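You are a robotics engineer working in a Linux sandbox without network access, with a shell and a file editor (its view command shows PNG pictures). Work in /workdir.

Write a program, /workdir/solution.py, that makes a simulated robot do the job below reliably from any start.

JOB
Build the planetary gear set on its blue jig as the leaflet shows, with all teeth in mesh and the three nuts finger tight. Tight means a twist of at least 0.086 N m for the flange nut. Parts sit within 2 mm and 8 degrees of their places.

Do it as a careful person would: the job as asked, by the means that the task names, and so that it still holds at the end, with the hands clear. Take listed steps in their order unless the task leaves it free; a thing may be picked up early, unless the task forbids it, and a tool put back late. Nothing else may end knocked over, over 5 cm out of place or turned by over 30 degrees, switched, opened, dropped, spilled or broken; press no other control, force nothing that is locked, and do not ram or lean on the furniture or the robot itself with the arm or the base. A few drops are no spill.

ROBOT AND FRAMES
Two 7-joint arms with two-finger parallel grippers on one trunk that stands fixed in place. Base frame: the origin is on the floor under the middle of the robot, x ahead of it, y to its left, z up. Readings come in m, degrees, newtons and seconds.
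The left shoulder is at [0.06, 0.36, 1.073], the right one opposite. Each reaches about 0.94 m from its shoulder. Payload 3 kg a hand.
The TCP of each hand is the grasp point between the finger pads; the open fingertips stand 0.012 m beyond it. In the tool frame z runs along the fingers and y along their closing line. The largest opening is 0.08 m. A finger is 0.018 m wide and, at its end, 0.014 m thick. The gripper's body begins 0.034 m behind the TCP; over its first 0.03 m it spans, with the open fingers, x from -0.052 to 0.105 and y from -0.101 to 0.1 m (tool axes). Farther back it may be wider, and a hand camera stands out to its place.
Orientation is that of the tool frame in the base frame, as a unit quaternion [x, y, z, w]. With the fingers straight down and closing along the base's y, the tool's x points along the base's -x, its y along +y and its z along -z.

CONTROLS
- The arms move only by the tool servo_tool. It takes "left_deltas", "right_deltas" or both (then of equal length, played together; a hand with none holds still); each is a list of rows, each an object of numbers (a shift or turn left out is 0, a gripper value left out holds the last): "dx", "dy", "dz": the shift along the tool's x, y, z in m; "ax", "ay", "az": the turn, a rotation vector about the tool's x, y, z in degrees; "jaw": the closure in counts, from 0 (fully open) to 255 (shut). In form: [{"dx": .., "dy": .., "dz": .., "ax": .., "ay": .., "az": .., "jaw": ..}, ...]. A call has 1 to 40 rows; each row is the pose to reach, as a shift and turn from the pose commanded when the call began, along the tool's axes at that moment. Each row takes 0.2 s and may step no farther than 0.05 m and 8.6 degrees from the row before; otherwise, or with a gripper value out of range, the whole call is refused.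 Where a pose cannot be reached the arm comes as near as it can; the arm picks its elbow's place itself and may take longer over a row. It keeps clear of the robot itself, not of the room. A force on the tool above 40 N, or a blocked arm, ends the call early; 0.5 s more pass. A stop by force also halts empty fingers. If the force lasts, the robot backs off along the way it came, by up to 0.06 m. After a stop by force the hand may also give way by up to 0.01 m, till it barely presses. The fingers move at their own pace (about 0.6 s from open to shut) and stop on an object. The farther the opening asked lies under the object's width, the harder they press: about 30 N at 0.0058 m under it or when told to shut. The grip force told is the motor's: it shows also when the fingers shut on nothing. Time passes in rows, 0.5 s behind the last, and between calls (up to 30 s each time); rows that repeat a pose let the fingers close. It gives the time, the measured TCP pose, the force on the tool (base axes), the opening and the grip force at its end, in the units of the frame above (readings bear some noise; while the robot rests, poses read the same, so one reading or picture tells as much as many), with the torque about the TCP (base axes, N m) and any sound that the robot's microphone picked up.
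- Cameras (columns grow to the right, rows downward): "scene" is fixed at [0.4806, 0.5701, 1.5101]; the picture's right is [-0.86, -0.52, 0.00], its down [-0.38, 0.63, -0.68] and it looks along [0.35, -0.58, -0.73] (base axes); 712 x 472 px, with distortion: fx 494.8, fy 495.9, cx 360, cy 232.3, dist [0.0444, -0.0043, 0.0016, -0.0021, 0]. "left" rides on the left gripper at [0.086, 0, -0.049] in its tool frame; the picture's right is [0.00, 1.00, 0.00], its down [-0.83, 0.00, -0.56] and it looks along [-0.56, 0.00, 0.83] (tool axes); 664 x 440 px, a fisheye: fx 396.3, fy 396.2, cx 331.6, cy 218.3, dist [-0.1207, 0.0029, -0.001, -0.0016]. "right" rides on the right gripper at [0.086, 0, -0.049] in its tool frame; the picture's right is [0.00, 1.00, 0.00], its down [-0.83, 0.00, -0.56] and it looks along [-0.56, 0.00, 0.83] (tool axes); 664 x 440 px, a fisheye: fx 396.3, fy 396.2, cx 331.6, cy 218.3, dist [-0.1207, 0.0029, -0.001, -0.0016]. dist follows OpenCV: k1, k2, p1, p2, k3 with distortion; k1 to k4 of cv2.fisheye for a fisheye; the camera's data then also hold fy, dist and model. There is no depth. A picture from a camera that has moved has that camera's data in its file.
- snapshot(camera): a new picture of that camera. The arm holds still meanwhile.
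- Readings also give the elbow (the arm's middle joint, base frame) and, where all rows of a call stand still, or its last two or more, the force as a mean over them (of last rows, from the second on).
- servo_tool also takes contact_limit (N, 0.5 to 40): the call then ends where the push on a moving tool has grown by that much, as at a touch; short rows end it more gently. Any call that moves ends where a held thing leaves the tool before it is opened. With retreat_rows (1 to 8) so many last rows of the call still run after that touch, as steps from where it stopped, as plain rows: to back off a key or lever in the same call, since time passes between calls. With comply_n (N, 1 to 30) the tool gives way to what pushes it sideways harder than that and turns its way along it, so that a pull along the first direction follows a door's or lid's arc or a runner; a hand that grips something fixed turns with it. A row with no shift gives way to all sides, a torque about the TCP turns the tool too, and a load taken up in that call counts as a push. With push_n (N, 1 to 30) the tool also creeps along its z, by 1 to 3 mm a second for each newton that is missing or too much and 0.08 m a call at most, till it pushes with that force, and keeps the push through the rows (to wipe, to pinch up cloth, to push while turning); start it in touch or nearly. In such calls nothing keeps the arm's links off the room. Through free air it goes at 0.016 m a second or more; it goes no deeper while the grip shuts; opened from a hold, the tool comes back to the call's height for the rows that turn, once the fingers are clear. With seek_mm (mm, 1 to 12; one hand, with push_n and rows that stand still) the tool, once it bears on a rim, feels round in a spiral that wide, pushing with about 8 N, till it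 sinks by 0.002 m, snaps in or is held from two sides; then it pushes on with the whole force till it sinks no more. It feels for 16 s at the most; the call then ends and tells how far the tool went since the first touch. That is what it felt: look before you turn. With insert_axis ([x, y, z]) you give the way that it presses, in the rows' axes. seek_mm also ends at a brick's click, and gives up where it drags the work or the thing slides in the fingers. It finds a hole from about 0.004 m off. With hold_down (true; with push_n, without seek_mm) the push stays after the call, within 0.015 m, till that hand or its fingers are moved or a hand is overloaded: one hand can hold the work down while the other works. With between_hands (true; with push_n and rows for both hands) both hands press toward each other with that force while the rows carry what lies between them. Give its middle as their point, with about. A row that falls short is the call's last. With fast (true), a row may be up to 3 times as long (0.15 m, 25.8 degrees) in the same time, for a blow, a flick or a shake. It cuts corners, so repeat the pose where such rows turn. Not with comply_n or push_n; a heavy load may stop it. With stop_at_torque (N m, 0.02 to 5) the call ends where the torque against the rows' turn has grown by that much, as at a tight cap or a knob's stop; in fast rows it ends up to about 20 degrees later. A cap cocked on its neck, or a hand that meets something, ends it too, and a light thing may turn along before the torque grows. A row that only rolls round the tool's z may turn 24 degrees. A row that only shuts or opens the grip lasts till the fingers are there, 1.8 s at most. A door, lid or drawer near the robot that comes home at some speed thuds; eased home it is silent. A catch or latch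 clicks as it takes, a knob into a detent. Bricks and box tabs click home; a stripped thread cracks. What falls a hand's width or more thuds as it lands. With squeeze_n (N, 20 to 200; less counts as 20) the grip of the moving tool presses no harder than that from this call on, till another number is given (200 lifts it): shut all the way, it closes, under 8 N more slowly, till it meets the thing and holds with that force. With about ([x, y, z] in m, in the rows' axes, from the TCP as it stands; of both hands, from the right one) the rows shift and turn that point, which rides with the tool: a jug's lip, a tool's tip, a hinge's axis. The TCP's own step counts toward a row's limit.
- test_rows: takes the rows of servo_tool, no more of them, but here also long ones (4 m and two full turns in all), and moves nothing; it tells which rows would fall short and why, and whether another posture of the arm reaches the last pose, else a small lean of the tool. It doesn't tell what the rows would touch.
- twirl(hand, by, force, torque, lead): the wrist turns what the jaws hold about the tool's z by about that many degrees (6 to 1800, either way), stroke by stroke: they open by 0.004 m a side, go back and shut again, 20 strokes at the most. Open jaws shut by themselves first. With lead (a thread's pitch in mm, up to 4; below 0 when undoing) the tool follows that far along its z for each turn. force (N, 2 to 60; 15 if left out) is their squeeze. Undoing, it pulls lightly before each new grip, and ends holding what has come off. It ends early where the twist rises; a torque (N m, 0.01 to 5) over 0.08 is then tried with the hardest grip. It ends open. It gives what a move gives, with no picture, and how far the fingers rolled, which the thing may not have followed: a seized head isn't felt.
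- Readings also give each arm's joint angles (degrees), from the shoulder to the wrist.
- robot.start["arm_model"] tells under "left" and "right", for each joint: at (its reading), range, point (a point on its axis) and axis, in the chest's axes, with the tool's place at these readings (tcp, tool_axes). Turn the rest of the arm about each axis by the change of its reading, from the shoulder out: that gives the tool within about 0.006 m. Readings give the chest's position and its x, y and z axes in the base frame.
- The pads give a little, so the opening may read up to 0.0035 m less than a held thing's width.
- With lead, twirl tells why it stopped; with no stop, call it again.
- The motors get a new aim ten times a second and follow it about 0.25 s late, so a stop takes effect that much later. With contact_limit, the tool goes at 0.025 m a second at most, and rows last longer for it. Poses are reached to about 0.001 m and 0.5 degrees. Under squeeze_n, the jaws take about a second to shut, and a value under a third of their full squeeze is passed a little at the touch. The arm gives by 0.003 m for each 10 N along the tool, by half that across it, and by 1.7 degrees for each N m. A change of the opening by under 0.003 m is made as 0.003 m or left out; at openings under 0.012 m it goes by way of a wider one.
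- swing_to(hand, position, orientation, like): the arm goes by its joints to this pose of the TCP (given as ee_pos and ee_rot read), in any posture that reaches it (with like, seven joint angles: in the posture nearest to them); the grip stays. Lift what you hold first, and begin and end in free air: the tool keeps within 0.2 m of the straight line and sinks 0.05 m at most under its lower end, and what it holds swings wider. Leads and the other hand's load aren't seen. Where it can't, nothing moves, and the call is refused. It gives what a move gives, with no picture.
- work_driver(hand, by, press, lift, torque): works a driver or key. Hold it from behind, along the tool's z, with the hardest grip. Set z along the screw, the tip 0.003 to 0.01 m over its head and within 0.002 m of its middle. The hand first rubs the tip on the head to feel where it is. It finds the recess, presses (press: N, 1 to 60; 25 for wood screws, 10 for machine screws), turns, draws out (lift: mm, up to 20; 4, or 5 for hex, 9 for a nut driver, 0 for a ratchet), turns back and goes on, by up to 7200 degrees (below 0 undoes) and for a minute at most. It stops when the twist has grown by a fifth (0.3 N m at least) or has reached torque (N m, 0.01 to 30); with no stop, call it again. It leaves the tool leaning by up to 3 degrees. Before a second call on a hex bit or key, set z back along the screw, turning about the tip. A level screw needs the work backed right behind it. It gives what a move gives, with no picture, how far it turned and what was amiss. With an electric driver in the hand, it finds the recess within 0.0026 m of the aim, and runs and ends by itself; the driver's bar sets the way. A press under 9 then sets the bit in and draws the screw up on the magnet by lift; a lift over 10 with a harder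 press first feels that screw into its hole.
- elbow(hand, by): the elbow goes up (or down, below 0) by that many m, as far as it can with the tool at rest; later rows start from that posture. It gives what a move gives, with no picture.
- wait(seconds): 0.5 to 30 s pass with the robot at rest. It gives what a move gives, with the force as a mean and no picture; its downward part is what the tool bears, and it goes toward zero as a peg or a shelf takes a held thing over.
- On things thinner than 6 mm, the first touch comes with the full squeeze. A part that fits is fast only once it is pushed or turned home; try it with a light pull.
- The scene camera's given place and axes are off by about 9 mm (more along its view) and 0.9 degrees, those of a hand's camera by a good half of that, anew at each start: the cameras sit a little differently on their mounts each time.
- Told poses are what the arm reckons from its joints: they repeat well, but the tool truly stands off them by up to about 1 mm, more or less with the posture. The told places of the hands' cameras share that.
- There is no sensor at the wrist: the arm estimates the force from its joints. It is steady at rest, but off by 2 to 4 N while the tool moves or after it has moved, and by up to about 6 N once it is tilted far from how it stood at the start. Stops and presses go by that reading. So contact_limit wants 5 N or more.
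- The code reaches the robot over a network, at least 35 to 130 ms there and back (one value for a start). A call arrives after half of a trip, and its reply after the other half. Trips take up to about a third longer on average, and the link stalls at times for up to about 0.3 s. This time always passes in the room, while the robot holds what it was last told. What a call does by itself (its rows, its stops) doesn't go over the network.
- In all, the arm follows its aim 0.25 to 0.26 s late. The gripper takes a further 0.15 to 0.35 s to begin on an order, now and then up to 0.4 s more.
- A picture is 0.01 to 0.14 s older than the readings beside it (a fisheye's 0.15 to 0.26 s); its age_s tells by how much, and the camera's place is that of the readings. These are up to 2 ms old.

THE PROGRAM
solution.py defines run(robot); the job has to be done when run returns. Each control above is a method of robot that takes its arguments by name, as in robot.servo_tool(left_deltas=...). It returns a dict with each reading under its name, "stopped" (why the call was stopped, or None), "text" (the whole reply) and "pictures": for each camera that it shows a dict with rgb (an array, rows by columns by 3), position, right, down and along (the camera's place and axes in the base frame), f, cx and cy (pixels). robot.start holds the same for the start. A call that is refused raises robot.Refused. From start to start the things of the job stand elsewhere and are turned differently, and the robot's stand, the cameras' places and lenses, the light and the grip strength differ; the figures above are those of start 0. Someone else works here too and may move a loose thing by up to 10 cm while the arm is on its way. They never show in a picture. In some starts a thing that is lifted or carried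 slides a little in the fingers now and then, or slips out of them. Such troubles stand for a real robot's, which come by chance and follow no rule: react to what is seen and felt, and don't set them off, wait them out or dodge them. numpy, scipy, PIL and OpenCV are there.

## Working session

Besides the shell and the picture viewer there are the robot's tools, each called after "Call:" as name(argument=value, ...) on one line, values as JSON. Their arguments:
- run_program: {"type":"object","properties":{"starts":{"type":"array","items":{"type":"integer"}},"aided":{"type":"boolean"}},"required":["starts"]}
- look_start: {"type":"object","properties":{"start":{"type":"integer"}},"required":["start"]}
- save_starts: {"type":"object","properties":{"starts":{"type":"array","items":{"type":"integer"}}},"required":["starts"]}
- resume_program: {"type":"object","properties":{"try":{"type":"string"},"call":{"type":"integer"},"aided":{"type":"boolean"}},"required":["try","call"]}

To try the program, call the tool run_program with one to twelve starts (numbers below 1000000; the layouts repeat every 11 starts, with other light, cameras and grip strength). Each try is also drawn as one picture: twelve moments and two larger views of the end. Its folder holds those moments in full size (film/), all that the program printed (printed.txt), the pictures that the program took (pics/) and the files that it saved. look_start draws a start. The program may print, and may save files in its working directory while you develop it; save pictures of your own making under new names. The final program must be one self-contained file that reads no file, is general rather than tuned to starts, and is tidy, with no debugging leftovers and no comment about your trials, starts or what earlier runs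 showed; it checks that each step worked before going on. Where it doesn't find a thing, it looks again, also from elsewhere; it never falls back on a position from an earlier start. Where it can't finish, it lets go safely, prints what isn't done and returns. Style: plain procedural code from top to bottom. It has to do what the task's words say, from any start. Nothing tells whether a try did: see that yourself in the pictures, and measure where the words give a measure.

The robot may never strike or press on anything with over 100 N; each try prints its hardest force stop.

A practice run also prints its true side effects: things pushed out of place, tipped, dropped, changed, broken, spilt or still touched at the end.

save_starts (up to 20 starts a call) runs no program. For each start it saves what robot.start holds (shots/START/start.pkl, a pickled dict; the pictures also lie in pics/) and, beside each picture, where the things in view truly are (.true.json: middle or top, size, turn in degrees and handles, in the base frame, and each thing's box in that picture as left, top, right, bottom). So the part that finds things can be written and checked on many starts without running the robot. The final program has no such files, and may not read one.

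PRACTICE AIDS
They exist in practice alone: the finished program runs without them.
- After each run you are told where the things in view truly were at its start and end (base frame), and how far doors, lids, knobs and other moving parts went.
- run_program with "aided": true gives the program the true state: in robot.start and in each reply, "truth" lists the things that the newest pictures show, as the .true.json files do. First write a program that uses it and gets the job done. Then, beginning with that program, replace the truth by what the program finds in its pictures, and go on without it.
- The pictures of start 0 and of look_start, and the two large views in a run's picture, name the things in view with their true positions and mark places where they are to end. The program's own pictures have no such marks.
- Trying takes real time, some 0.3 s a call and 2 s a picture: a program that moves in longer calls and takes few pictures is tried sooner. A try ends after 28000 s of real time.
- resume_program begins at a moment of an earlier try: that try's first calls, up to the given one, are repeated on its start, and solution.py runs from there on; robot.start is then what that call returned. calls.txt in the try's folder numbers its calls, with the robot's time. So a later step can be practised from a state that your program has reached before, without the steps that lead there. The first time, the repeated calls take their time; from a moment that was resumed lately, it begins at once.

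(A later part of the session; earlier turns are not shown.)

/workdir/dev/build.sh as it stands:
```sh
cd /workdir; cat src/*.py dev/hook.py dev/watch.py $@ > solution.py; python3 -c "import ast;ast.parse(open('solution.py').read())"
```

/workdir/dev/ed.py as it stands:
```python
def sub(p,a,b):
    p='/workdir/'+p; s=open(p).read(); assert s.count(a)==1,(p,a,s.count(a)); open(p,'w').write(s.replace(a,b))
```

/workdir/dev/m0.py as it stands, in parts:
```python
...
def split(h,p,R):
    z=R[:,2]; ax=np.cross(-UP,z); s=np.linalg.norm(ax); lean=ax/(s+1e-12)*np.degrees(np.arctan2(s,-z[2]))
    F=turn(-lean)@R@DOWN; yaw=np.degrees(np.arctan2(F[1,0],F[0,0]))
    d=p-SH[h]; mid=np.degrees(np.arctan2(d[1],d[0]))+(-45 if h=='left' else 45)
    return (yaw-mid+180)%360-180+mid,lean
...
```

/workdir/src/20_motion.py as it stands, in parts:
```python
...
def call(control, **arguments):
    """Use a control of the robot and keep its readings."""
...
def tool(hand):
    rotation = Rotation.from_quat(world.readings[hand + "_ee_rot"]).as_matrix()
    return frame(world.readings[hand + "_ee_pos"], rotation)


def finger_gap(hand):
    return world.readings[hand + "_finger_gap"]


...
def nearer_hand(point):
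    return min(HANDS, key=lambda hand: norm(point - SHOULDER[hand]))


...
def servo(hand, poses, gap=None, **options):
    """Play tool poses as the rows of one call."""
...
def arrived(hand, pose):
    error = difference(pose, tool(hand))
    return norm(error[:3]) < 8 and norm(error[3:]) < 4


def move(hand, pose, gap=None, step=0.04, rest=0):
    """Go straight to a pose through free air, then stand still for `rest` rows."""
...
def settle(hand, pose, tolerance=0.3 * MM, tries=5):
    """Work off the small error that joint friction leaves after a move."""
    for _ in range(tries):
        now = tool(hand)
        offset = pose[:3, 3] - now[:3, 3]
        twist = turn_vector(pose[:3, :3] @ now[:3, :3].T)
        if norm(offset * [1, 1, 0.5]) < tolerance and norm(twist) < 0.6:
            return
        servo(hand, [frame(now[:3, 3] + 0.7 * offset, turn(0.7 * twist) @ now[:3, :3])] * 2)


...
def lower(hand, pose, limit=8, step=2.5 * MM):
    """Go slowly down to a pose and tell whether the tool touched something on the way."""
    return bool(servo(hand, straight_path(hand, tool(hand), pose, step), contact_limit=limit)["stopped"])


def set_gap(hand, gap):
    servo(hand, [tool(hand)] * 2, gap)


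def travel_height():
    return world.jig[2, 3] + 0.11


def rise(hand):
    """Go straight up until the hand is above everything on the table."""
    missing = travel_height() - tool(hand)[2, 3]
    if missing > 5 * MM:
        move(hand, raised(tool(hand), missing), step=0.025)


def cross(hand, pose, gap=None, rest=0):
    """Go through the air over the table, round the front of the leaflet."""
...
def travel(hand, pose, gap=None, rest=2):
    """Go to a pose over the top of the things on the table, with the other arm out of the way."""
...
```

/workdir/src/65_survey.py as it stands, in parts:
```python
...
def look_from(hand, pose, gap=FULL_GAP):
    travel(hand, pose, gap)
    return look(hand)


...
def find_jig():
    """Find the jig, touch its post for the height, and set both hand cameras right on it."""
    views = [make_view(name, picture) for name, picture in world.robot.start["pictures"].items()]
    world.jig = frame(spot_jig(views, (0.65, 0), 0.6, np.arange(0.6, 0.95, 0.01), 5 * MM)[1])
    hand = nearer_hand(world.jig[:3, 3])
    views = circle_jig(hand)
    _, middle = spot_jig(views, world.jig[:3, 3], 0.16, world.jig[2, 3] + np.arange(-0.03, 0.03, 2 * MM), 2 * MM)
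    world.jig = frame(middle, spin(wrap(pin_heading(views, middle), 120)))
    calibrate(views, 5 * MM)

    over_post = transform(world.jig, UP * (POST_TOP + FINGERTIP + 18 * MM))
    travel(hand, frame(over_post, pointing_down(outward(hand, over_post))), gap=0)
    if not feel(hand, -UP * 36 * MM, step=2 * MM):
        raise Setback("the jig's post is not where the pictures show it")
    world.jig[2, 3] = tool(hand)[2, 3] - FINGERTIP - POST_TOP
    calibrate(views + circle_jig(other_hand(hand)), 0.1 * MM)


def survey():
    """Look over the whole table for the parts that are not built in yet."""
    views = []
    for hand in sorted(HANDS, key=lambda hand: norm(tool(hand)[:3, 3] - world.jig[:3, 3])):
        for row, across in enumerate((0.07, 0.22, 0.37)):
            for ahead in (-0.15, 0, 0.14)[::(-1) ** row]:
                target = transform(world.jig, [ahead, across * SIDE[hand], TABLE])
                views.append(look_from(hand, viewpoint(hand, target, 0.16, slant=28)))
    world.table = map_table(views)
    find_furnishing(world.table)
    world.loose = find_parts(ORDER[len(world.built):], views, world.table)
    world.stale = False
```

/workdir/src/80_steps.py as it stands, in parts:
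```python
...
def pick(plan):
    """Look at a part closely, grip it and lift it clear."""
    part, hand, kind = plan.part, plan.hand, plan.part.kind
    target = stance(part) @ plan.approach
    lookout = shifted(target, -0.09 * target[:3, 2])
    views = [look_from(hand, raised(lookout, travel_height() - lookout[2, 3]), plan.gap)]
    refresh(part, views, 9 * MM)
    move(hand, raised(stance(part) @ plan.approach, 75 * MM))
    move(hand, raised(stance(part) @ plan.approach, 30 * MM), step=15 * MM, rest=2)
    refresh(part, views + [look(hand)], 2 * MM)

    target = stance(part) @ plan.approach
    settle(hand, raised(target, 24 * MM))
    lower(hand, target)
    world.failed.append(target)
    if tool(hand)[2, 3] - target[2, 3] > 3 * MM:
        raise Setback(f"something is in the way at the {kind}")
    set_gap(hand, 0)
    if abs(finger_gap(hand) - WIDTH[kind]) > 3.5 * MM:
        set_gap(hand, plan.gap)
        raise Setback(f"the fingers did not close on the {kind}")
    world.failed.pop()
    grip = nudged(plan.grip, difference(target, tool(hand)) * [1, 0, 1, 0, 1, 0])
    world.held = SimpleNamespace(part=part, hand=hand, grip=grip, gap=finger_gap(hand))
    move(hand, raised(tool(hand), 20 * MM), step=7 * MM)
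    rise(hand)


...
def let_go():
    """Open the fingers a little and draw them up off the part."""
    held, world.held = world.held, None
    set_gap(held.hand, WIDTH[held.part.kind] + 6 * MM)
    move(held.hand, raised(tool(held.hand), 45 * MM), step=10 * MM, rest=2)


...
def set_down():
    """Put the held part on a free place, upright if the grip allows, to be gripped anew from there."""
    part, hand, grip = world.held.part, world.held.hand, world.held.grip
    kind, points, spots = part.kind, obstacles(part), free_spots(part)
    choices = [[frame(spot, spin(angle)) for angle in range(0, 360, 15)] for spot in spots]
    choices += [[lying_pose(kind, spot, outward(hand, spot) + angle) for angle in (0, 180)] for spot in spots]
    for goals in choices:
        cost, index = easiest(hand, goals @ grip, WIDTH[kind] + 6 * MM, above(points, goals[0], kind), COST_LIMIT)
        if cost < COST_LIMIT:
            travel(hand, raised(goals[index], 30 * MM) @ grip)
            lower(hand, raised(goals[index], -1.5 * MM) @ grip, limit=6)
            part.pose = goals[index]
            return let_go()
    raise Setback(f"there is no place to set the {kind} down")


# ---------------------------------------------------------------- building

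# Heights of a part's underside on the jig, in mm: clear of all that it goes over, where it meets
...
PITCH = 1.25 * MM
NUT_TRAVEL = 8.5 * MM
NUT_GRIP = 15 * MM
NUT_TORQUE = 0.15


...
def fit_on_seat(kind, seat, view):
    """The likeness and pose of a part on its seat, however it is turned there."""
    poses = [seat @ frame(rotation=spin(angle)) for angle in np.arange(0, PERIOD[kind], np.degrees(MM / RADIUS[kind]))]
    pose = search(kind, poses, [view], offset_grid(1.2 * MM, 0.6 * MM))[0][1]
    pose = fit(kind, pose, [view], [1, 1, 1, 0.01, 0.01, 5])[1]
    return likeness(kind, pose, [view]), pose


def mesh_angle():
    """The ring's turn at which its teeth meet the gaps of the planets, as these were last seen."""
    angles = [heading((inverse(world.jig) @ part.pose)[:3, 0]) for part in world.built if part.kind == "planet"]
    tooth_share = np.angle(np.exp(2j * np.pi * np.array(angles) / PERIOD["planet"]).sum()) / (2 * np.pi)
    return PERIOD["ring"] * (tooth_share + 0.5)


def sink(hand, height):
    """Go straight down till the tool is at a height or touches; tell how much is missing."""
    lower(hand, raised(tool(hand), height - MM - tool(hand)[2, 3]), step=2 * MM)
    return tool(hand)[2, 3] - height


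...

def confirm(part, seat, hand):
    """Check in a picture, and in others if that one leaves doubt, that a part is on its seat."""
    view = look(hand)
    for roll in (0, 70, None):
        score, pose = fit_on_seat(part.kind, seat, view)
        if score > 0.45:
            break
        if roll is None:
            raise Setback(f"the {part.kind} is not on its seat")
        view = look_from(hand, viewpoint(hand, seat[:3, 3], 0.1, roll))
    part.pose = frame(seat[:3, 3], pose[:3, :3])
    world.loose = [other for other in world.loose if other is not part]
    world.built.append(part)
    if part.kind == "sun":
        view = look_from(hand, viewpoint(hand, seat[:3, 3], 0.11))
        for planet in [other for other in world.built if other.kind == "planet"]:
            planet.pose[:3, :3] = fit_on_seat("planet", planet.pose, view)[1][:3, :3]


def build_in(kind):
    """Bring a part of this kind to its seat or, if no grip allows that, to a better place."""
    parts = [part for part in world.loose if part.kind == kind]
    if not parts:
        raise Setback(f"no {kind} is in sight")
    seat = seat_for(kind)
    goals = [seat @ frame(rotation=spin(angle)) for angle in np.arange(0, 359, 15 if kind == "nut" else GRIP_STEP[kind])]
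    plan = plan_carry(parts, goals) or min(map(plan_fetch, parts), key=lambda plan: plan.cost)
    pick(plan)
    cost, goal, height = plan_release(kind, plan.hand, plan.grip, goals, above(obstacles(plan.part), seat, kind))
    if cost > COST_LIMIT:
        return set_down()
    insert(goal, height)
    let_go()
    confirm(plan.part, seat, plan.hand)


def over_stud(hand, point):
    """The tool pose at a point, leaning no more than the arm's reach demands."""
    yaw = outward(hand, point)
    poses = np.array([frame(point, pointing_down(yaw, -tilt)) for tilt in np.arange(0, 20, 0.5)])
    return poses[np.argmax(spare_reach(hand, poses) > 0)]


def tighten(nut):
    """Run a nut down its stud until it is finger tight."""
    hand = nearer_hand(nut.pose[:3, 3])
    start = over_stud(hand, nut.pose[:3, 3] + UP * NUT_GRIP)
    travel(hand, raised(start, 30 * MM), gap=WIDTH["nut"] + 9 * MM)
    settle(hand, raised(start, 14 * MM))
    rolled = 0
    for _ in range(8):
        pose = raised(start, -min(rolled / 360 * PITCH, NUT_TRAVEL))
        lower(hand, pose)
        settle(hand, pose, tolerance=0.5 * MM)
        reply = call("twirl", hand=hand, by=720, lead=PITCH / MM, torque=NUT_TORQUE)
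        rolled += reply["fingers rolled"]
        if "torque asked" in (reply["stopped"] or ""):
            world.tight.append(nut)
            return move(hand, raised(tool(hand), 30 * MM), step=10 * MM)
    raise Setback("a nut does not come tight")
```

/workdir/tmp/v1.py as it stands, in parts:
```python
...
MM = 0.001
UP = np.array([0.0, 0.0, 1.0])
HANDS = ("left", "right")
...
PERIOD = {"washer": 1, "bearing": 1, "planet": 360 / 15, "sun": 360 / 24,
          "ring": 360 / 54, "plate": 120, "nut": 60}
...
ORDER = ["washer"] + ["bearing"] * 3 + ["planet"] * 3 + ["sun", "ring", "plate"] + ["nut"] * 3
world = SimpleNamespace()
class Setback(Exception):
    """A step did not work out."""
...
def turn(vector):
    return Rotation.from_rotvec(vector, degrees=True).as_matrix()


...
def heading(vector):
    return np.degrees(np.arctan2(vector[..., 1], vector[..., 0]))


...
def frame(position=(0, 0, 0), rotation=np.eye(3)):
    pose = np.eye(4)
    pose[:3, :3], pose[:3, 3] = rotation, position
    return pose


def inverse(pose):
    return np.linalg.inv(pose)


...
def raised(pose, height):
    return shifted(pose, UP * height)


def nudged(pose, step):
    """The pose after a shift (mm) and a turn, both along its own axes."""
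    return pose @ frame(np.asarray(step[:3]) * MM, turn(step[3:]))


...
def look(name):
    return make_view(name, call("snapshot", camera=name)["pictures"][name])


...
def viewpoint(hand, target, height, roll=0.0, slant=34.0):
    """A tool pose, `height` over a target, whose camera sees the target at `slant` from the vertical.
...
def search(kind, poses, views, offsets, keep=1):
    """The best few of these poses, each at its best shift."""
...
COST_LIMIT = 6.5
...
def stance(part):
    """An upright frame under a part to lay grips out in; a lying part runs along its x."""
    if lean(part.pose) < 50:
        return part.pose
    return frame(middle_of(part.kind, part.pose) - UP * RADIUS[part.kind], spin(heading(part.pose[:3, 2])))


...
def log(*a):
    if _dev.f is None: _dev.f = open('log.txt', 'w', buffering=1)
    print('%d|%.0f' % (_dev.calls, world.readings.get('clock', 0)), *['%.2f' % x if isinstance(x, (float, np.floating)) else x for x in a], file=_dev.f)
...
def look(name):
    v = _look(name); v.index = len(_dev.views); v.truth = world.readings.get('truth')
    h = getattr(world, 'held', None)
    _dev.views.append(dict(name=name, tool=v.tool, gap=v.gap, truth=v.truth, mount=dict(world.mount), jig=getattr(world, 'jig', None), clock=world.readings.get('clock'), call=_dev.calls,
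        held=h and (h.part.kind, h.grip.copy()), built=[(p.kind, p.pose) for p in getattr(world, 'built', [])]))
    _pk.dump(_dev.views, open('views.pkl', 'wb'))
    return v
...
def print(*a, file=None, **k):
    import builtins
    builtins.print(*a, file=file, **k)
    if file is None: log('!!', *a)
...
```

```bash
cd /workdir; python3 - <<'EOF'
exec(open('/workdir/dev/ed.py').read())
p='/workdir/src/80_steps.py'; s=open(p).read()
s=s[:s.index('def tighten(nut):')]+'''def resists_full_grip(hand):
    """Roll on with the jaws shut: a tight nut stays put, and its corners pry them apart.

    That takes the grip force times half the nut's width, well over the twist asked for.
    """
    set_gap(hand, 0)
    gaps = [finger_gap(hand)]
    while len(gaps) < 10 and gaps[-1] - min(gaps) < 1.1 * MM:
        servo(hand, [nudged(tool(hand), [0, 0, 0, 0, 0, angle]) for angle in (5, 10)])
        gaps.append(finger_gap(hand))
    set_gap(hand, NUT_OPENING)
    return gaps[-1] - min(gaps) >= 1.1 * MM


def tighten(nut):
    """Run a nut down its stud until it is finger tight."""
    hand = nearer_hand(nut.pose[:3, 3])
    start = over_stud(hand, nut.pose[:3, 3] + UP * NUT_GRIP)
    hover, seat = raised(start, 14 * MM), raised(nut.pose, -NUT_TRAVEL)
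    travel(hand, raised(start, 30 * MM), NUT_OPENING)
    for _ in range(5):
        move(hand, hover, step=7 * MM, rest=2)
        settle(hand, hover)
        lower(hand, raised(start, -min(nut.sunk, NUT_TRAVEL)))
        reply = call("twirl", hand=hand, by=800, lead=PITCH / MM, torque=0.12)
        nut.sunk += reply["fingers rolled"] / 360 * PITCH
        tight = (reply["stopped"] or nut.sunk > 0.8 * NUT_TRAVEL) and resists_full_grip(hand)
        move(hand, raised(tool(hand), hover[2, 3] - tool(hand)[2, 3]), step=7 * MM)
        if tight:
            move(hand, raised(tool(hand), 25 * MM), step=10 * MM, rest=2)
            nut.pose = confirm("nut", seat, hand)
            return world.tight.append(nut)
    raise Setback("a nut does not come tight")
'''
s=s.replace("NUT_TORQUE = 0.15\n","NUT_OPENING = 21 * MM\n")
a=s.index('def confirm('); b=s.index('def build_in')
s=s[:a]+'''def confirm(kind, seat, hand):
    """The pose of a part on its seat, from a picture or, if that leaves doubt, from others."""
    for roll in (None, 0, 70):
        view = look(hand) if roll is None else look_from(hand, viewpoint(hand, seat[:3, 3], 0.1, roll))
        score, pose = fit_on_seat(kind, seat, view)
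        if score > 0.45:
            return frame(seat[:3, 3], pose[:3, :3])
    raise Setback(f"the {kind} is not on its seat")


'''+s[b:]
s=s.replace('''    confirm(plan.part, seat, plan.hand)
''','''    world.built.append(SimpleNamespace(kind=kind, pose=confirm(kind, seat, plan.hand), sunk=0.0))
    world.loose = [part for part in world.loose if part is not plan.part]
''')
a=s.index('def mesh_angle('); b=s.index('def sink')
s=s[:a]+'''def mesh_angle():
    """Look how the planets stand, and give the turn at which the ring's teeth meet their gaps."""
    hand = nearer_hand(world.jig[:3, 3])
    view = look_from(hand, viewpoint(hand, world.jig[:3, 3], 0.11))
    poses = [fit_on_seat("planet", part.pose, view)[1] for part in world.built if part.kind == "planet"]
    shares = heading((inverse(world.jig) @ poses)[:, :3, 0]) / PERIOD["planet"]
    return PERIOD["ring"] * (0.5 + np.angle(np.exp(2j * np.pi * shares).sum()) / (2 * np.pi))


'''+s[b:]
open(p,'w').write(s)
sub('src/80_steps.py','''    move(hand, raised(stance(part) @ plan.approach, 30 * MM), step=15 * MM, rest=2)
''','''    lower(hand, raised(stance(part) @ plan.approach, 30 * MM), step=5 * MM)
    pause(hand)
''')
sub('src/80_steps.py','''grip=grip, gap=finger_gap(hand))
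    move(hand, raised(tool(hand), 20 * MM), step=7 * MM)
''','''grip=grip, gap=finger_gap(hand), origin=tool(hand))
''')
sub('src/80_steps.py','45 * MM), step=10 * MM, rest=2)','45 * MM), step=7 * MM, rest=2)')
sub('src/80_steps.py','''        if cost < COST_LIMIT:
            travel(hand, raised(goals[index], 30 * MM) @ grip)
            lower(hand, raised(goals[index], -1.5 * MM) @ grip, limit=6)
            part.pose = goals[index]
            return let_go()
    raise Setback(f"there is no place to set the {kind} down")
''','''        if cost < COST_LIMIT:
            target = goals[index] @ grip
            break
    else:
        target = world.held.origin
    travel(hand, raised(target, 50 * MM))
    lower(hand, raised(target, -1.5 * MM), limit=6)
    part.pose = target @ inverse(grip)
    let_go()
''')
sub('src/80_steps.py','"""Put the held part on a free place, upright if the grip allows, to be gripped anew from there."""','"""Put the held part on a free place, upright if the grip allows, or else back where it was."""')
sub('src/20_motion.py','''        servo(hand, [frame(now[:3, 3] + 0.7 * offset, turn(0.7 * twist) @ now[:3, :3])] * 2)
''','''        aim = frame(now[:3, 3] + 0.7 * offset, turn(0.7 * twist) @ now[:3, :3])
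        if arrived(hand, pose):
            servo(hand, [aim] * 2)
        elif lower(hand, pose) and not arrived(hand, pose):
            raise Setback(f"something is in the {hand} hand's way")
''')
sub('src/20_motion.py','''def travel_height''','''def pause(hand):
    """Stand still until the hand camera's picture has caught up."""
    servo(hand, [tool(hand)])


def travel_height''')
sub('src/20_motion.py','''    """Go straight up until the hand is above everything on the table."""
    missing = travel_height() - tool(hand)[2, 3]
    if missing > 5 * MM:
        move(hand, raised(tool(hand), missing), step=0.025)
''','''    """Go straight up, slowly at first, until the hand is above everything on the table."""
    start = tool(hand)
    missing = travel_height() - start[2, 3]
    if missing > 50 * MM:
        move(hand, raised(start, 21 * MM), step=7 * MM)
    if missing > 5 * MM:
        move(hand, raised(start, missing), step=25 * MM)
''')
sub('src/65_survey.py','''    """Look over the whole table for the parts that are not built in yet."""
    views = []
''','''    """Look over the whole table for the parts that are not built in yet, each time from other sides."""
    views = []
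    roll = (0, 25, -25)[world.surveys % 3]
    world.surveys += 1
''')
sub('src/65_survey.py','viewpoint(hand, target, 0.16, slant=28)','viewpoint(hand, target, 0.16, roll, slant=28)')
EOF
cat > src/90_main.py <<'EOF'


# ---------------------------------------------------------------- the job

def steps_left():
    return ([f"put on the {kind}" for kind in ORDER[len(world.built):]]
            + ["tighten a nut"] * (ORDER.count("nut") - len(world.tight)))


def next_step():
    if not world.calibrated:
        find_jig()
    elif world.held:
        set_down()
    elif len(world.built) == len(ORDER):
        tighten(world.built[ORDER.index("nut") + len(world.tight)])
    elif world.stale:
        survey()
    else:
        build_in(ORDER[len(world.built)])


def attempt(step, *arguments):
    """Take a step; after a setback, what was known of the loose parts no longer counts."""
    try:
        step(*arguments)
    except Setback as setback:
        print(f"Setback: {setback}.")
        world.stale = True


def withdraw(hand, pose):
    rise(hand)
    cross(hand, pose)


def run(robot):
    vars(world).update(robot=robot, readings=dict(robot.start), calibrated=False, stale=True, surveys=0,
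                       mount={name: np.eye(4) for name in HANDS + ("scene",)},
                       held=None, built=[], tight=[], failed=[], bumps=[])
    home = {hand: tool(hand) for hand in HANDS}
    tries = 0
    while steps_left() and tries < 16:
        before = steps_left()
        attempt(next_step)
        tries = tries + 1 if steps_left() == before else 0

    for step in (set_down, let_go):
        if world.held:
            attempt(step)
    for hand in HANDS:
        attempt(park, hand)
    for hand in HANDS:
        attempt(withdraw, hand, home[hand])
    print("Not done: " + ", ".join(steps_left()) + "." if steps_left() else "The gear set is built and its nuts are tight.")
EOF
python3 - <<'EOF'
exec(open('/workdir/dev/ed.py').read())
sub('src/65_survey.py','0.1 * MM)\n','0.1 * MM)\n    world.calibrated = True\n')
EOF
cat > dev/notight.py <<'EOF'
def tighten(nut): world.tight.append(nut)
EOF
cat > dev/sum.py <<'EOF'
import sys,re,glob,numpy as np
for d in sys.argv[1:]:
    print('==',d[5:],'layout',int(d.split('start')[1])%11); pick=''; seeks=0
    for l in open(d+'/log.txt'):
        l=re.sub(' +',' ',l.strip()); w=l.split(' ')
        if len(w)<2: continue
        nums=lambda t:[float(x) for x in t.split()]
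        tr=re.search(r'true\[(.*?)\] y\S+ t(\S+)',l)
        if w[1]=='PICK':
            pick=w[2]
            if float(w[7])>4 or (w[2]=='bearing' and w[9]!='26'): print(l)
        elif w[1]=='inhand':
            if tr and (pick!='plate' and np.abs(nums(tr[1])).max()>(3.2 if pick=='ring' else 2.3) or float(tr[2])>3): print(pick,re.sub(r'used \[[-0. ]*\]','',l))
            elif not re.search(r'used \[[-0. ]*\]',l): print(pick,l)
        elif w[1]=='seat':
            if float(w[3])<.5: print(l)
        elif w[1]=='in':
            if np.abs(nums(re.search(r'\[(.*?)\]',l)[1])).max()>2: print(pick,l)
        elif w[1]=='seek':
            seeks+=1
            if 'sank and bears' not in l: print(pick,l)
        elif w[1]=='survey':
            if w[2]!=w[4] or float(w[6])<.65: print(l)
        elif w[1]=='END': print(l,'seeks',seeks)
        elif w[1] not in ('got','jig','TIGHTEN','twirl') and 'is built' not in l: print(l[:170])
EOF
bash dev/build.sh dev/notight.py
```

```text
(no output)
```

Call:
run_program(starts=[24,25,26,27,28,29,30,31,32,33], aided=true)

```text
start 24: the program ran to its end; ended at 660 s after 444 calls; force stops 0; side effects: none; picture: runs/020_start24/film.png
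truly, at the start (base frame, m): bronze thrust washer middle [0.833, -0.147, 0.759], turned -90.0 degrees; needle bearing middle [0.593, 0.098, 0.749], turned -20.0 degrees; planet gear middle [0.734, -0.224, 0.749], turned 87.0 degrees; needle bearing middle [0.56, -0.169, 0.749], turned 134.0 degrees; planet gear middle [0.613, 0.04, 0.749], turned 81.0 degrees; needle bearing middle [0.728, -0.014, 0.757], turned 173.0 degrees; planet gear middle [0.735, -0.126, 0.757], turned -18.0 degrees; sun gear middle [0.65, 0.118, 0.774], turned -76.0 degrees; ring gear middle [0.619, 0.422, 0.755], turned 143.0 degrees; three-armed plate middle [0.801, 0.355, 0.766], turned -89.0 degrees; flange nut middle [0.615, -0.029, 0.763], turned -90.0 degrees; flange nut middle [0.615, -0.095, 0.763], turned -90.0 degrees; flange nut middle [0.615, -0.161, 0.763], turned -90.0 degrees; parts board middle [0.714, 0.354, 0.751], turned -89.0 degrees; parts board middle [0.735, -0.095, 0.751], turned -90.0 degrees
truly, at the end (base frame, m): planet gear middle [0.738, 0.077, 0.789], turned -169.0 degrees; planet gear middle [0.804, 0.115, 0.789], turned -2.0 degrees; planet gear middle [0.738, 0.152, 0.789], turned -72.0 degrees; sun gear middle [0.76, 0.115, 0.809], turned -134.0 degrees; ring gear middle [0.76, 0.114, 0.789], turned -110.0 degrees; three-armed plate middle [0.771, 0.115, 0.807], turned -90.0 degrees; flange nut middle [0.804, 0.115, 0.818], turned -151.0 degrees; flange nut middle [0.738, 0.153, 0.818], turned -75.0 degrees; flange nut middle [0.738, 0.077, 0.818], turned -45.0 degrees; parts board middle [0.714, 0.354, 0.751], turned -89.0 degrees; parts board middle [0.735, -0.095, 0.751], turned -90.0 degrees
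The gear set is built and its nuts are tight.

start 25: the program ran to its end; ended at 1125 s after 733 calls; force stops 0; side effects: none; picture: runs/020_start25/film.png
truly, at the start (base frame, m): bronze thrust washer middle [0.819, -0.252, 0.759], turned -90.0 degrees; needle bearing middle [0.576, 0.013, 0.749], turned -55.0 degrees; planet gear middle [0.631, 0.073, 0.749], turned 173.0 degrees; needle bearing middle [0.644, -0.333, 0.749], turned -27.0 degrees; planet gear middle [0.6, -0.042, 0.749], turned 150.0 degrees; needle bearing middle [0.853, -0.085, 0.749], turned 151.0 degrees; planet gear middle [0.703, -0.35, 0.749], turned -114.0 degrees; sun gear middle [0.74, -0.155, 0.777], turned -130.0 degrees; ring gear middle [0.631, 0.275, 0.755], turned 41.0 degrees; three-armed plate middle [0.792, 0.269, 0.756], turned 84.0 degrees; flange nut middle [0.602, -0.132, 0.763], turned -90.0 degrees; flange nut middle [0.602, -0.198, 0.763], turned -90.0 degrees; flange nut middle [0.601, -0.264, 0.763], turned -90.0 degrees; parts board middle [0.722, -0.199, 0.751], turned -90.0 degrees
truly, at the end (base frame, m): needle bearing middle [0.804, 0.015, 0.789], turned 169.0 degrees; planet gear middle [0.738, 0.053, 0.789], turned 145.0 degrees; needle bearing middle [0.738, 0.053, 0.789], turned 46.0 degrees; planet gear middle [0.804, 0.015, 0.789], turned 97.0 degrees; needle bearing middle [0.738, -0.023, 0.789], turned 87.0 degrees; planet gear middle [0.738, -0.023, 0.789], turned -119.0 degrees; sun gear middle [0.76, 0.015, 0.809], turned -46.0 degrees; ring gear middle [0.658, 0.227, 0.756], turned 36.0 degrees; three-armed plate middle [0.815, 0.255, 0.756], turned 89.0 degrees; flange nut middle [0.602, -0.133, 0.763],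 turned -91.0 degrees; flange nut middle [0.601, -0.199, 0.763], turned -91.0 degrees; flange nut middle [0.6, -0.265, 0.763], turned -91.0 degrees; parts board middle [0.721, -0.201, 0.751], turned -91.0 degrees
Setback: the ring slipped out of the fingers.
Setback: the ring slipped out of the fingers.
Setback: the ring slipped out of the fingers.
Setback: the ring slipped out of the fingers.
Setback: the ring slipped out of the fingers.
Setback: the ring slipped out of the fingers.
Setback: the ring slipped out of the fingers.
Setback: the ring slipped out of the fingers.
Not done: put on the ring, put on the plate, put on the nut, put on the nut, put on the nut, tighten a nut, tighten a nut, tighten a nut.

start 26: the program ran to its end; ended at 786 s after 497 calls; force stops 0; side effects: none; picture: runs/020_start26/film.png
truly, at the start (base frame, m): bronze thrust washer middle [0.833, -0.247, 0.759], turned -90.0 degrees; needle bearing middle [0.869, 0.074, 0.749], turned 158.0 degrees; planet gear middle [0.623, -0.021, 0.749], turned -126.0 degrees; needle bearing middle [0.628, 0.053, 0.749], turned -80.0 degrees; planet gear middle [0.679, -0.142, 0.757], turned 60.0 degrees; needle bearing middle [0.815, -0.332, 0.749], turned -77.0 degrees; planet gear middle [0.745, -0.229, 0.757], turned 44.0 degrees; sun gear middle [0.93, -0.306, 0.769], turned 22.0 degrees; ring gear middle [0.61, 0.163, 0.755], turned 83.0 degrees; three-armed plate middle [0.803, 0.288, 0.756], turned -107.0 degrees; flange nut middle [0.615, -0.129, 0.763], turned -90.0 degrees; flange nut middle [0.615, -0.195, 0.763], turned -90.0 degrees; flange nut middle [0.615, -0.261, 0.763], turned -90.0 degrees; parts board middle [0.728, 0.231, 0.751], turned -91.0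 degrees; parts board middle [0.735, -0.195, 0.751], turned -90.0 degrees
truly, at the end (base frame, m): planet gear middle [0.803, 0.015, 0.789], turned -161.0 degrees; planet gear middle [0.738, -0.023, 0.789], turned 102.0 degrees; planet gear middle [0.738, 0.052, 0.789], turned 176.0 degrees; sun gear middle [0.76, 0.015, 0.809], turned -19.0 degrees; ring gear middle [0.76, 0.014, 0.789], turned 45.0 degrees; three-armed plate middle [0.755, 0.005, 0.807], turned 150.0 degrees; flange nut middle [0.804, 0.015, 0.818], turned -121.0 degrees; flange nut middle [0.738, 0.053, 0.818], turned -45.0 degrees; flange nut middle [0.738, -0.023, 0.818], turned -14.0 degrees; parts board middle [0.728, 0.231, 0.751], turned -91.0 degrees; parts board middle [0.735, -0.195, 0.751], turned -90.0 degrees
Setback: something is in the way at the bearing.
The gear set is built and its nuts are tight.

start 27: the program ran to its end; ended at 714 s after 460 calls; force stops 0; side effects: none; picture: runs/020_start27/film.png
truly, at the start (base frame, m): bronze thrust washer middle [0.833, -0.247, 0.759], turned -90.0 degrees; needle bearing middle [0.66, 0.018, 0.749], turned -90.0 degrees; planet gear middle [0.567, -0.173, 0.749], turned 14.0 degrees; needle bearing middle [0.603, 0.065, 0.749], turned 46.0 degrees; planet gear middle [0.763, -0.362, 0.749], turned -131.0 degrees; needle bearing middle [0.671, -0.082, 0.749], turned 68.0 degrees; planet gear middle [0.606, 0.0, 0.749], turned 51.0 degrees; sun gear middle [0.68, -0.266, 0.777], turned -120.0 degrees; ring gear middle [0.643, 0.289, 0.755], turned -110.0 degrees; three-armed plate middle [0.813, 0.28, 0.756], turned -45.0 degrees; flange nut middle [0.615, -0.129, 0.763], turned -90.0 degrees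; flange nut middle [0.615, -0.195, 0.763], turned -90.0 degrees; flange nut middle [0.615, -0.261, 0.763], turned -90.0 degrees; parts board middle [0.73, 0.206, 0.751], turned -92.0 degrees; parts board middle [0.735, -0.195, 0.751], turned -90.0 degrees; leaflet middle [0.995, 0.073, 0.873], turned -91.0 degrees
truly, at the end (base frame, m): planet gear middle [0.738, 0.052, 0.789], turned -51.0 degrees; planet gear middle [0.738, -0.023, 0.789], turned -148.0 degrees; planet gear middle [0.804, 0.015, 0.789], turned 21.0 degrees; sun gear middle [0.76, 0.015, 0.809], turned -28.0 degrees; ring gear middle [0.76, 0.015, 0.789], turned 22.0 degrees; three-armed plate middle [0.771, 0.015, 0.807], turned -90.0 degrees; flange nut middle [0.804, 0.015, 0.818], turned -120.0 degrees; flange nut middle [0.738, -0.023, 0.818], turned -14.0 degrees; flange nut middle [0.738, 0.053, 0.818], turned -30.0 degrees; parts board middle [0.73, 0.206, 0.751], turned -92.0 degrees; parts board middle [0.735, -0.195, 0.751], turned -90.0 degrees; leaflet middle [0.995, 0.073, 0.873], turned -91.0 degrees
The gear set is built and its nuts are tight.

start 28: the program ran to its end; ended at 1237 s after 808 calls; force stops 0; side effects: none; picture: runs/020_start28/film.png
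truly, at the start (base frame, m): bronze thrust washer middle [0.626, -0.057, 0.759], turned -135.0 degrees; needle bearing middle [0.384, 0.037, 0.749], turned -63.0 degrees; planet gear middle [0.68, 0.091, 0.757], turned 32.0 degrees; needle bearing middle [0.788, 0.049, 0.749], turned -37.0 degrees; planet gear middle [0.472, -0.043, 0.749], turned 25.0 degrees; needle bearing middle [0.683, 0.151, 0.759], turned 135.0 degrees; planet gear middle [0.629, 0.043, 0.757], turned 107.0 degrees; sun gear middle [0.723, -0.166, 0.769], turned 42.0 degrees; ring gear middle [0.896, 0.448, 0.757], turned 112.0 degrees; three-armed plate middle [0.665, 0.289, 0.748], turned -117.0 degrees; flange nut middle [0.556, 0.181, 0.763], turned -135.0 degrees; flange nut middle [0.509, 0.134, 0.763], turned -135.0 degrees; flange nut middle [0.462, 0.088, 0.763], turned -135.0 degrees; parts board middle [0.594, 0.049, 0.751], turned -135.0 degrees
truly, at the end (base frame, m): needle bearing middle [0.791, 0.149, 0.789], turned -149.0 degrees; planet gear middle [0.717, 0.169, 0.789], turned 171.0 degrees; needle bearing middle [0.771, 0.223, 0.789], turned -34.0 degrees; planet gear middle [0.791, 0.15, 0.789], turned 79.0 degrees; planet gear middle [0.771, 0.222, 0.789], turned 124.0 degrees; sun gear middle [0.76, 0.18, 0.809], turned 119.0 degrees; ring gear middle [0.762, 0.179, 0.8], turned -41.0 degrees; three-armed plate middle [0.665, 0.289, 0.748], turned -117.0 degrees; flange nut middle [0.556, 0.181, 0.763], turned -135.0 degrees; flange nut middle [0.509, 0.134, 0.763], turned -135.0 degrees; flange nut middle [0.462, 0.088, 0.763], turned -135.0 degrees; parts board middle [0.594, 0.049, 0.751], turned -135.0 degrees
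Setback: the bearing slipped out of the fingers.
Setback: something is in the way at the bearing.
Setback: the ring is not on its seat.
Setback: no ring is in sight.
Setback: no ring is in sight.
Setback: no ring is in sight.
Setback: no ring is in sight.
Setback: no ring is in sight.
Setback: no ring is in sight.
Setback: no ring is in sight.
Not done: put on the ring, put on the plate, put on the nut, put on the nut, put on the nut, tighten a nut, tighten a nut, tighten a nut.

start 29: the program ran to its end; ended at 1037 s after 638 calls; force stops 0; side effects: none; picture: runs/020_start29/film.png
truly, at the start (base frame, m): bronze thrust washer middle [0.833, -0.247, 0.759], turned -90.0 degrees; needle bearing middle [0.565, -0.156, 0.749], turned 5.0 degrees; planet gear middle [0.81, -0.384, 0.749], turned -59.0 degrees; needle bearing middle [0.629, -0.05, 0.749], turned -159.0 degrees; planet gear middle [0.617, 0.022, 0.749], turned 126.0 degrees; needle bearing middle [0.754, -0.196, 0.757], turned 45.0 degrees; planet gear middle [0.732, -0.301, 0.754], turned -10.0 degrees; sun gear middle [0.935, -0.283, 0.769], turned 53.0 degrees; ring gear middle [0.614, 0.261, 0.757], turned -48.0 degrees; three-armed plate middle [0.855, 0.328, 0.754], turned 3.0 degrees; flange nut middle [0.615, -0.129, 0.763], turned -90.0 degrees; flange nut middle [0.615, -0.195, 0.763], turned -90.0 degrees; flange nut middle [0.615, -0.261, 0.763], turned -90.0 degrees; parts board middle [0.725, 0.237, 0.751], turned -88.0 degrees; parts board middle [0.735, -0.195, 0.751], turned -90.0 degrees
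truly, at the end (base frame, m): needle bearing middle [0.738, 0.053, 0.789], turned -86.0 degrees; planet gear middle [0.738, 0.052, 0.789], turned 24.0 degrees; needle bearing middle [0.804, 0.015, 0.789], turned 128.0 degrees; planet gear middle [0.804, 0.015, 0.789], turned 74.0 degrees; needle bearing middle [0.738, -0.023, 0.789], turned 68.0 degrees; planet gear middle [0.738, -0.023, 0.789], turned 45.0 degrees; sun gear middle [0.76, 0.015, 0.809], turned 15.0 degrees; ring gear middle [0.764, 0.013, 0.799], turned 46.0 degrees; three-armed plate middle [0.854, 0.328, 0.754], turned 4.0 degrees; flange nut middle [0.615, -0.129, 0.763], turned -90.0 degrees; flange nut middle [0.615, -0.195, 0.763], turned -90.0 degrees; flange nut middle [0.615, -0.261, 0.763], turned -90.0 degrees; parts board middle [0.725, 0.235, 0.751], turned -87.0 degrees; parts board middle [0.735, -0.195, 0.751], turned -90.0 degrees
Setback: the ring is not on its seat.
Setback: no ring is in sight.
Setback: no ring is in sight.
Setback: no ring is in sight.
Setback: no ring is in sight.
Setback: no ring is in sight.
Setback: no ring is in sight.
Setback: no ring is in sight.
Not done: put on the ring, put on the plate, put on the nut, put on the nut, put on the nut, tighten a nut, tighten a nut, tighten a nut.

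start 30: the program ran to its end; ended at 690 s after 452 calls; force stops 0; side effects: none; picture: runs/020_start30/film.png
truly, at the start (base frame, m): bronze thrust washer middle [0.829, -0.251, 0.759], turned -89.0 degrees; needle bearing middle [0.77, -0.203, 0.757], turned 174.0 degrees; planet gear middle [0.623, 0.073, 0.749], turned -134.0 degrees; needle bearing middle [0.572, 0.011, 0.749], turned 80.0 degrees; planet gear middle [0.606, -0.045, 0.749], turned 39.0 degrees; needle bearing middle [0.725, -0.161, 0.757], turned -105.0 degrees; planet gear middle [0.923, -0.271, 0.749], turned 170.0 degrees; sun gear middle [0.718, -0.09, 0.774], turned -90.0 degrees; ring gear middle [0.638, 0.261, 0.756], turned -92.0 degrees; three-armed plate middle [0.829, 0.287, 0.756], turned 81.0 degrees; flange nut middle [0.609, -0.137, 0.763], turned -89.0 degrees; flange nut middle [0.61, -0.203, 0.763], turned -89.0 degrees; flange nut middle [0.611, -0.269, 0.763], turned -89.0 degrees; parts board middle [0.735, 0.21, 0.751], turned -90.0 degrees; parts board middle [0.73, -0.201, 0.751], turned -89.0 degrees
truly, at the end (base frame, m): planet gear middle [0.738, 0.053, 0.789], turned -167.0 degrees; planet gear middle [0.804, 0.015, 0.789], turned -23.0 degrees; planet gear middle [0.738, -0.023, 0.789], turned -168.0 degrees; sun gear middle [0.76, 0.015, 0.809], turned -106.0 degrees; ring gear middle [0.76, 0.015, 0.789], turned 17.0 degrees; three-armed plate middle [0.754, 0.025, 0.807], turned 30.0 degrees; flange nut middle [0.804, 0.015, 0.818], turned -120.0 degrees; flange nut middle [0.738, 0.053, 0.818], turned -44.0 degrees; flange nut middle [0.738, -0.023, 0.818], turned -75.0 degrees; parts board middle [0.735, 0.21, 0.751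], turned -90.0 degrees; parts board middle [0.73, -0.201, 0.751], turned -89.0 degrees
The gear set is built and its nuts are tight.

start 31: the program ran to its end; ended at 889 s after 547 calls; force stops 0; side effects: none; picture: runs/020_start31/film.png
truly, at the start (base frame, m): bronze thrust washer middle [0.817, -0.139, 0.759], turned -88.0 degrees; needle bearing middle [0.871, 0.175, 0.749], turned 65.0 degrees; planet gear middle [0.861, -0.232, 0.749], turned -161.0 degrees; needle bearing middle [0.781, 0.206, 0.749], turned 180.0 degrees; planet gear middle [0.648, -0.119, 0.757], turned 87.0 degrees; needle bearing middle [0.866, 0.136, 0.749], turned -91.0 degrees; planet gear middle [0.683, -0.245, 0.749], turned 27.0 degrees; sun gear middle [0.761, -0.057, 0.777], turned 86.0 degrees; ring gear middle [0.622, 0.337, 0.757], turned -46.0 degrees; three-armed plate middle [0.626, 0.107, 0.752], turned 23.0 degrees; flange nut middle [0.594, -0.03, 0.763], turned -88.0 degrees; flange nut middle [0.597, -0.096, 0.763], turned -88.0 degrees; flange nut middle [0.6, -0.162, 0.763], turned -88.0 degrees; parts board middle [0.734, 0.334, 0.751], turned -95.0 degrees; parts board middle [0.717, -0.091, 0.751], turned -88.0 degrees
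truly, at the end (base frame, m): planet gear middle [0.803, 0.115, 0.789], turned -145.0 degrees; planet gear middle [0.738, 0.077, 0.789], turned 142.0 degrees; planet gear middle [0.738, 0.153, 0.789], turned 23.0 degrees; sun gear middle [0.76, 0.115, 0.809], turned 166.0 degrees; ring gear middle [0.76, 0.115, 0.789], turned -30.0 degrees; three-armed plate middle [0.755, 0.124, 0.807], turned 30.0 degrees; flange nut middle [0.804, 0.115, 0.818], turned -137.0 degrees; flange nut middle [0.738, 0.153, 0.818], turned -98.0 degrees; flange nut middle [0.738, 0.077, 0.818], turned -47.0 degrees; parts board middle [0.734, 0.334, 0.751], turned -95.0 degrees; parts board middle [0.716, -0.093, 0.751], turned -87.0 degrees
Setback: no planet is in sight.
Setback: no planet is in sight.
The gear set is built and its nuts are tight.

start 32: the program ran to its end; ended at 682 s after 416 calls; force stops 0; side effects: none; picture: runs/020_start32/film.png
truly, at the start (base frame, m): bronze thrust washer middle [0.81, -0.065, 0.759], turned -88.0 degrees; needle bearing middle [0.728, -0.006, 0.757], turned -166.0 degrees; planet gear middle [0.627, 0.137, 0.749], turned 91.0 degrees; needle bearing middle [0.589, 0.234, 0.749], turned 69.0 degrees; planet gear middle [0.657, 0.226, 0.749], turned 81.0 degrees; needle bearing middle [0.674, -0.049, 0.757], turned 90.0 degrees; planet gear middle [0.729, -0.108, 0.757], turned 87.0 degrees; sun gear middle [0.698, -0.218, 0.769], turned 68.0 degrees; ring gear middle [0.665, 0.454, 0.756], turned -102.0 degrees; three-armed plate middle [0.822, 0.4, 0.756], turned -18.0 degrees; flange nut middle [0.588, 0.045, 0.763], turned -88.0 degrees; flange nut middle [0.59, -0.021, 0.763], turned -88.0 degrees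; flange nut middle [0.593, -0.087, 0.763], turned -88.0 degrees; parts board middle [0.722, 0.356, 0.751], turned -95.0 degrees; parts board middle [0.71, -0.017, 0.751], turned -88.0 degrees
truly, at the end (base frame, m): bronze thrust washer middle [0.576, -0.184, 0.741], turned -74.0 degrees; needle bearing middle [0.728, -0.006, 0.757], turned -166.0 degrees; planet gear middle [0.627, 0.137, 0.749], turned 91.0 degrees; needle bearing middle [0.589, 0.234, 0.749], turned 69.0 degrees; planet gear middle [0.657, 0.226, 0.749], turned 81.0 degrees; needle bearing middle [0.674, -0.049, 0.757], turned 90.0 degrees; planet gear middle [0.73, -0.108, 0.757], turned 87.0 degrees; sun gear middle [0.698, -0.218, 0.769], turned 68.0 degrees; ring gear middle [0.665, 0.454, 0.756], turned -102.0 degrees; three-armed plate middle [0.822, 0.4, 0.756], turned -18.0 degrees; flange nut middle [0.588, 0.045, 0.763], turned -88.0 degrees; flange nut middle [0.59, -0.021, 0.763], turned -88.0 degrees; flange nut middle [0.593, -0.087, 0.763], turned -88.0 degrees; parts board middle [0.722, 0.356, 0.751], turned -95.0 degrees; parts board middle [0.71, -0.017, 0.751], turned -88.0 degrees
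Setback: something is in the way at the washer.
Setback: something is in the way at the washer.
Setback: something is in the way at the washer.
Setback: something is in the way at the washer.
Setback: something is in the way at the washer.
Setback: something is in the way at the washer.
Setback: something is in the way at the washer.
Not done: put on the washer, put on the bearing, put on the bearing, put on the bearing, put on the planet, put on the planet, put on the planet, put on the sun, put on the ring, put on the plate, put on the nut, put on the nut, put on the nut, tighten a nut, tighten a nut, tighten a nut.

start 33: the program ran to its end; ended at 1089 s after 683 calls; force stops 0; side effects: none; picture: runs/020_start33/film.png
truly, at the start (base frame, m): bronze thrust washer middle [0.825, -0.164, 0.759], turned -89.0 degrees; needle bearing middle [0.655, 0.025, 0.749], turned 90.0 degrees; planet gear middle [0.792, -0.042, 0.757], turned -41.0 degrees; needle bearing middle [0.722, -0.026, 0.757], turned 132.0 degrees; planet gear middle [0.593, 0.063, 0.749], turned 160.0 degrees; needle bearing middle [0.772, -0.184, 0.757], turned -25.0 degrees; planet gear middle [0.848, -0.296, 0.749], turned 58.0 degrees; sun gear middle [0.762, -0.277, 0.769], turned 130.0 degrees; ring gear middle [0.638, 0.256, 0.757], turned 11.0 degrees; three-armed plate middle [0.823, 0.174, 0.758], turned -149.0 degrees; flange nut middle [0.605, -0.049, 0.763], turned -89.0 degrees; flange nut middle [0.606, -0.115, 0.763], turned -89.0 degrees; flange nut middle [0.607, -0.181, 0.763], turned -89.0 degrees; parts board middle [0.735, 0.26, 0.751], turned -90.0 degrees; parts board middle [0.726, -0.113, 0.751], turned -89.0 degrees
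truly, at the end (base frame, m): needle bearing middle [0.738, 0.027, 0.789], turned 7.0 degrees; planet gear middle [0.738, 0.027, 0.789], turned -74.0 degrees; needle bearing middle [0.804, 0.065, 0.789], turned -168.0 degrees; planet gear middle [0.804, 0.065, 0.789], turned 27.0 degrees; needle bearing middle [0.738, 0.103, 0.789], turned 23.0 degrees; planet gear middle [0.738, 0.103, 0.789], turned 98.0 degrees; sun gear middle [0.76, 0.065, 0.809], turned -121.0 degrees; ring gear middle [0.762, 0.062, 0.799], turned 46.0 degrees; three-armed plate middle [0.823, 0.174, 0.758], turned -149.0 degrees; flange nut middle [0.605, -0.049, 0.763], turned -89.0 degrees; flange nut middle [0.606, -0.115, 0.763], turned -89.0 degrees; flange nut middle [0.607, -0.181, 0.763], turned -89.0 degrees; parts board middle [0.735, 0.26, 0.751], turned -90.0 degrees; parts board middle [0.726, -0.113, 0.751], turned -89.0 degrees
Setback: the bearing is no longer where it was.
Setback: the ring is not on its seat.
Setback: no ring is in sight.
Setback: no ring is in sight.
Setback: no ring is in sight.
Setback: no ring is in sight.
Setback: no ring is in sight.
Setback: no ring is in sight.
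Setback: no ring is in sight.
Not done: put on the ring, put on the plate, put on the nut, put on the nut, put on the nut, tighten a nut, tighten a nut, tighten a nut.
```

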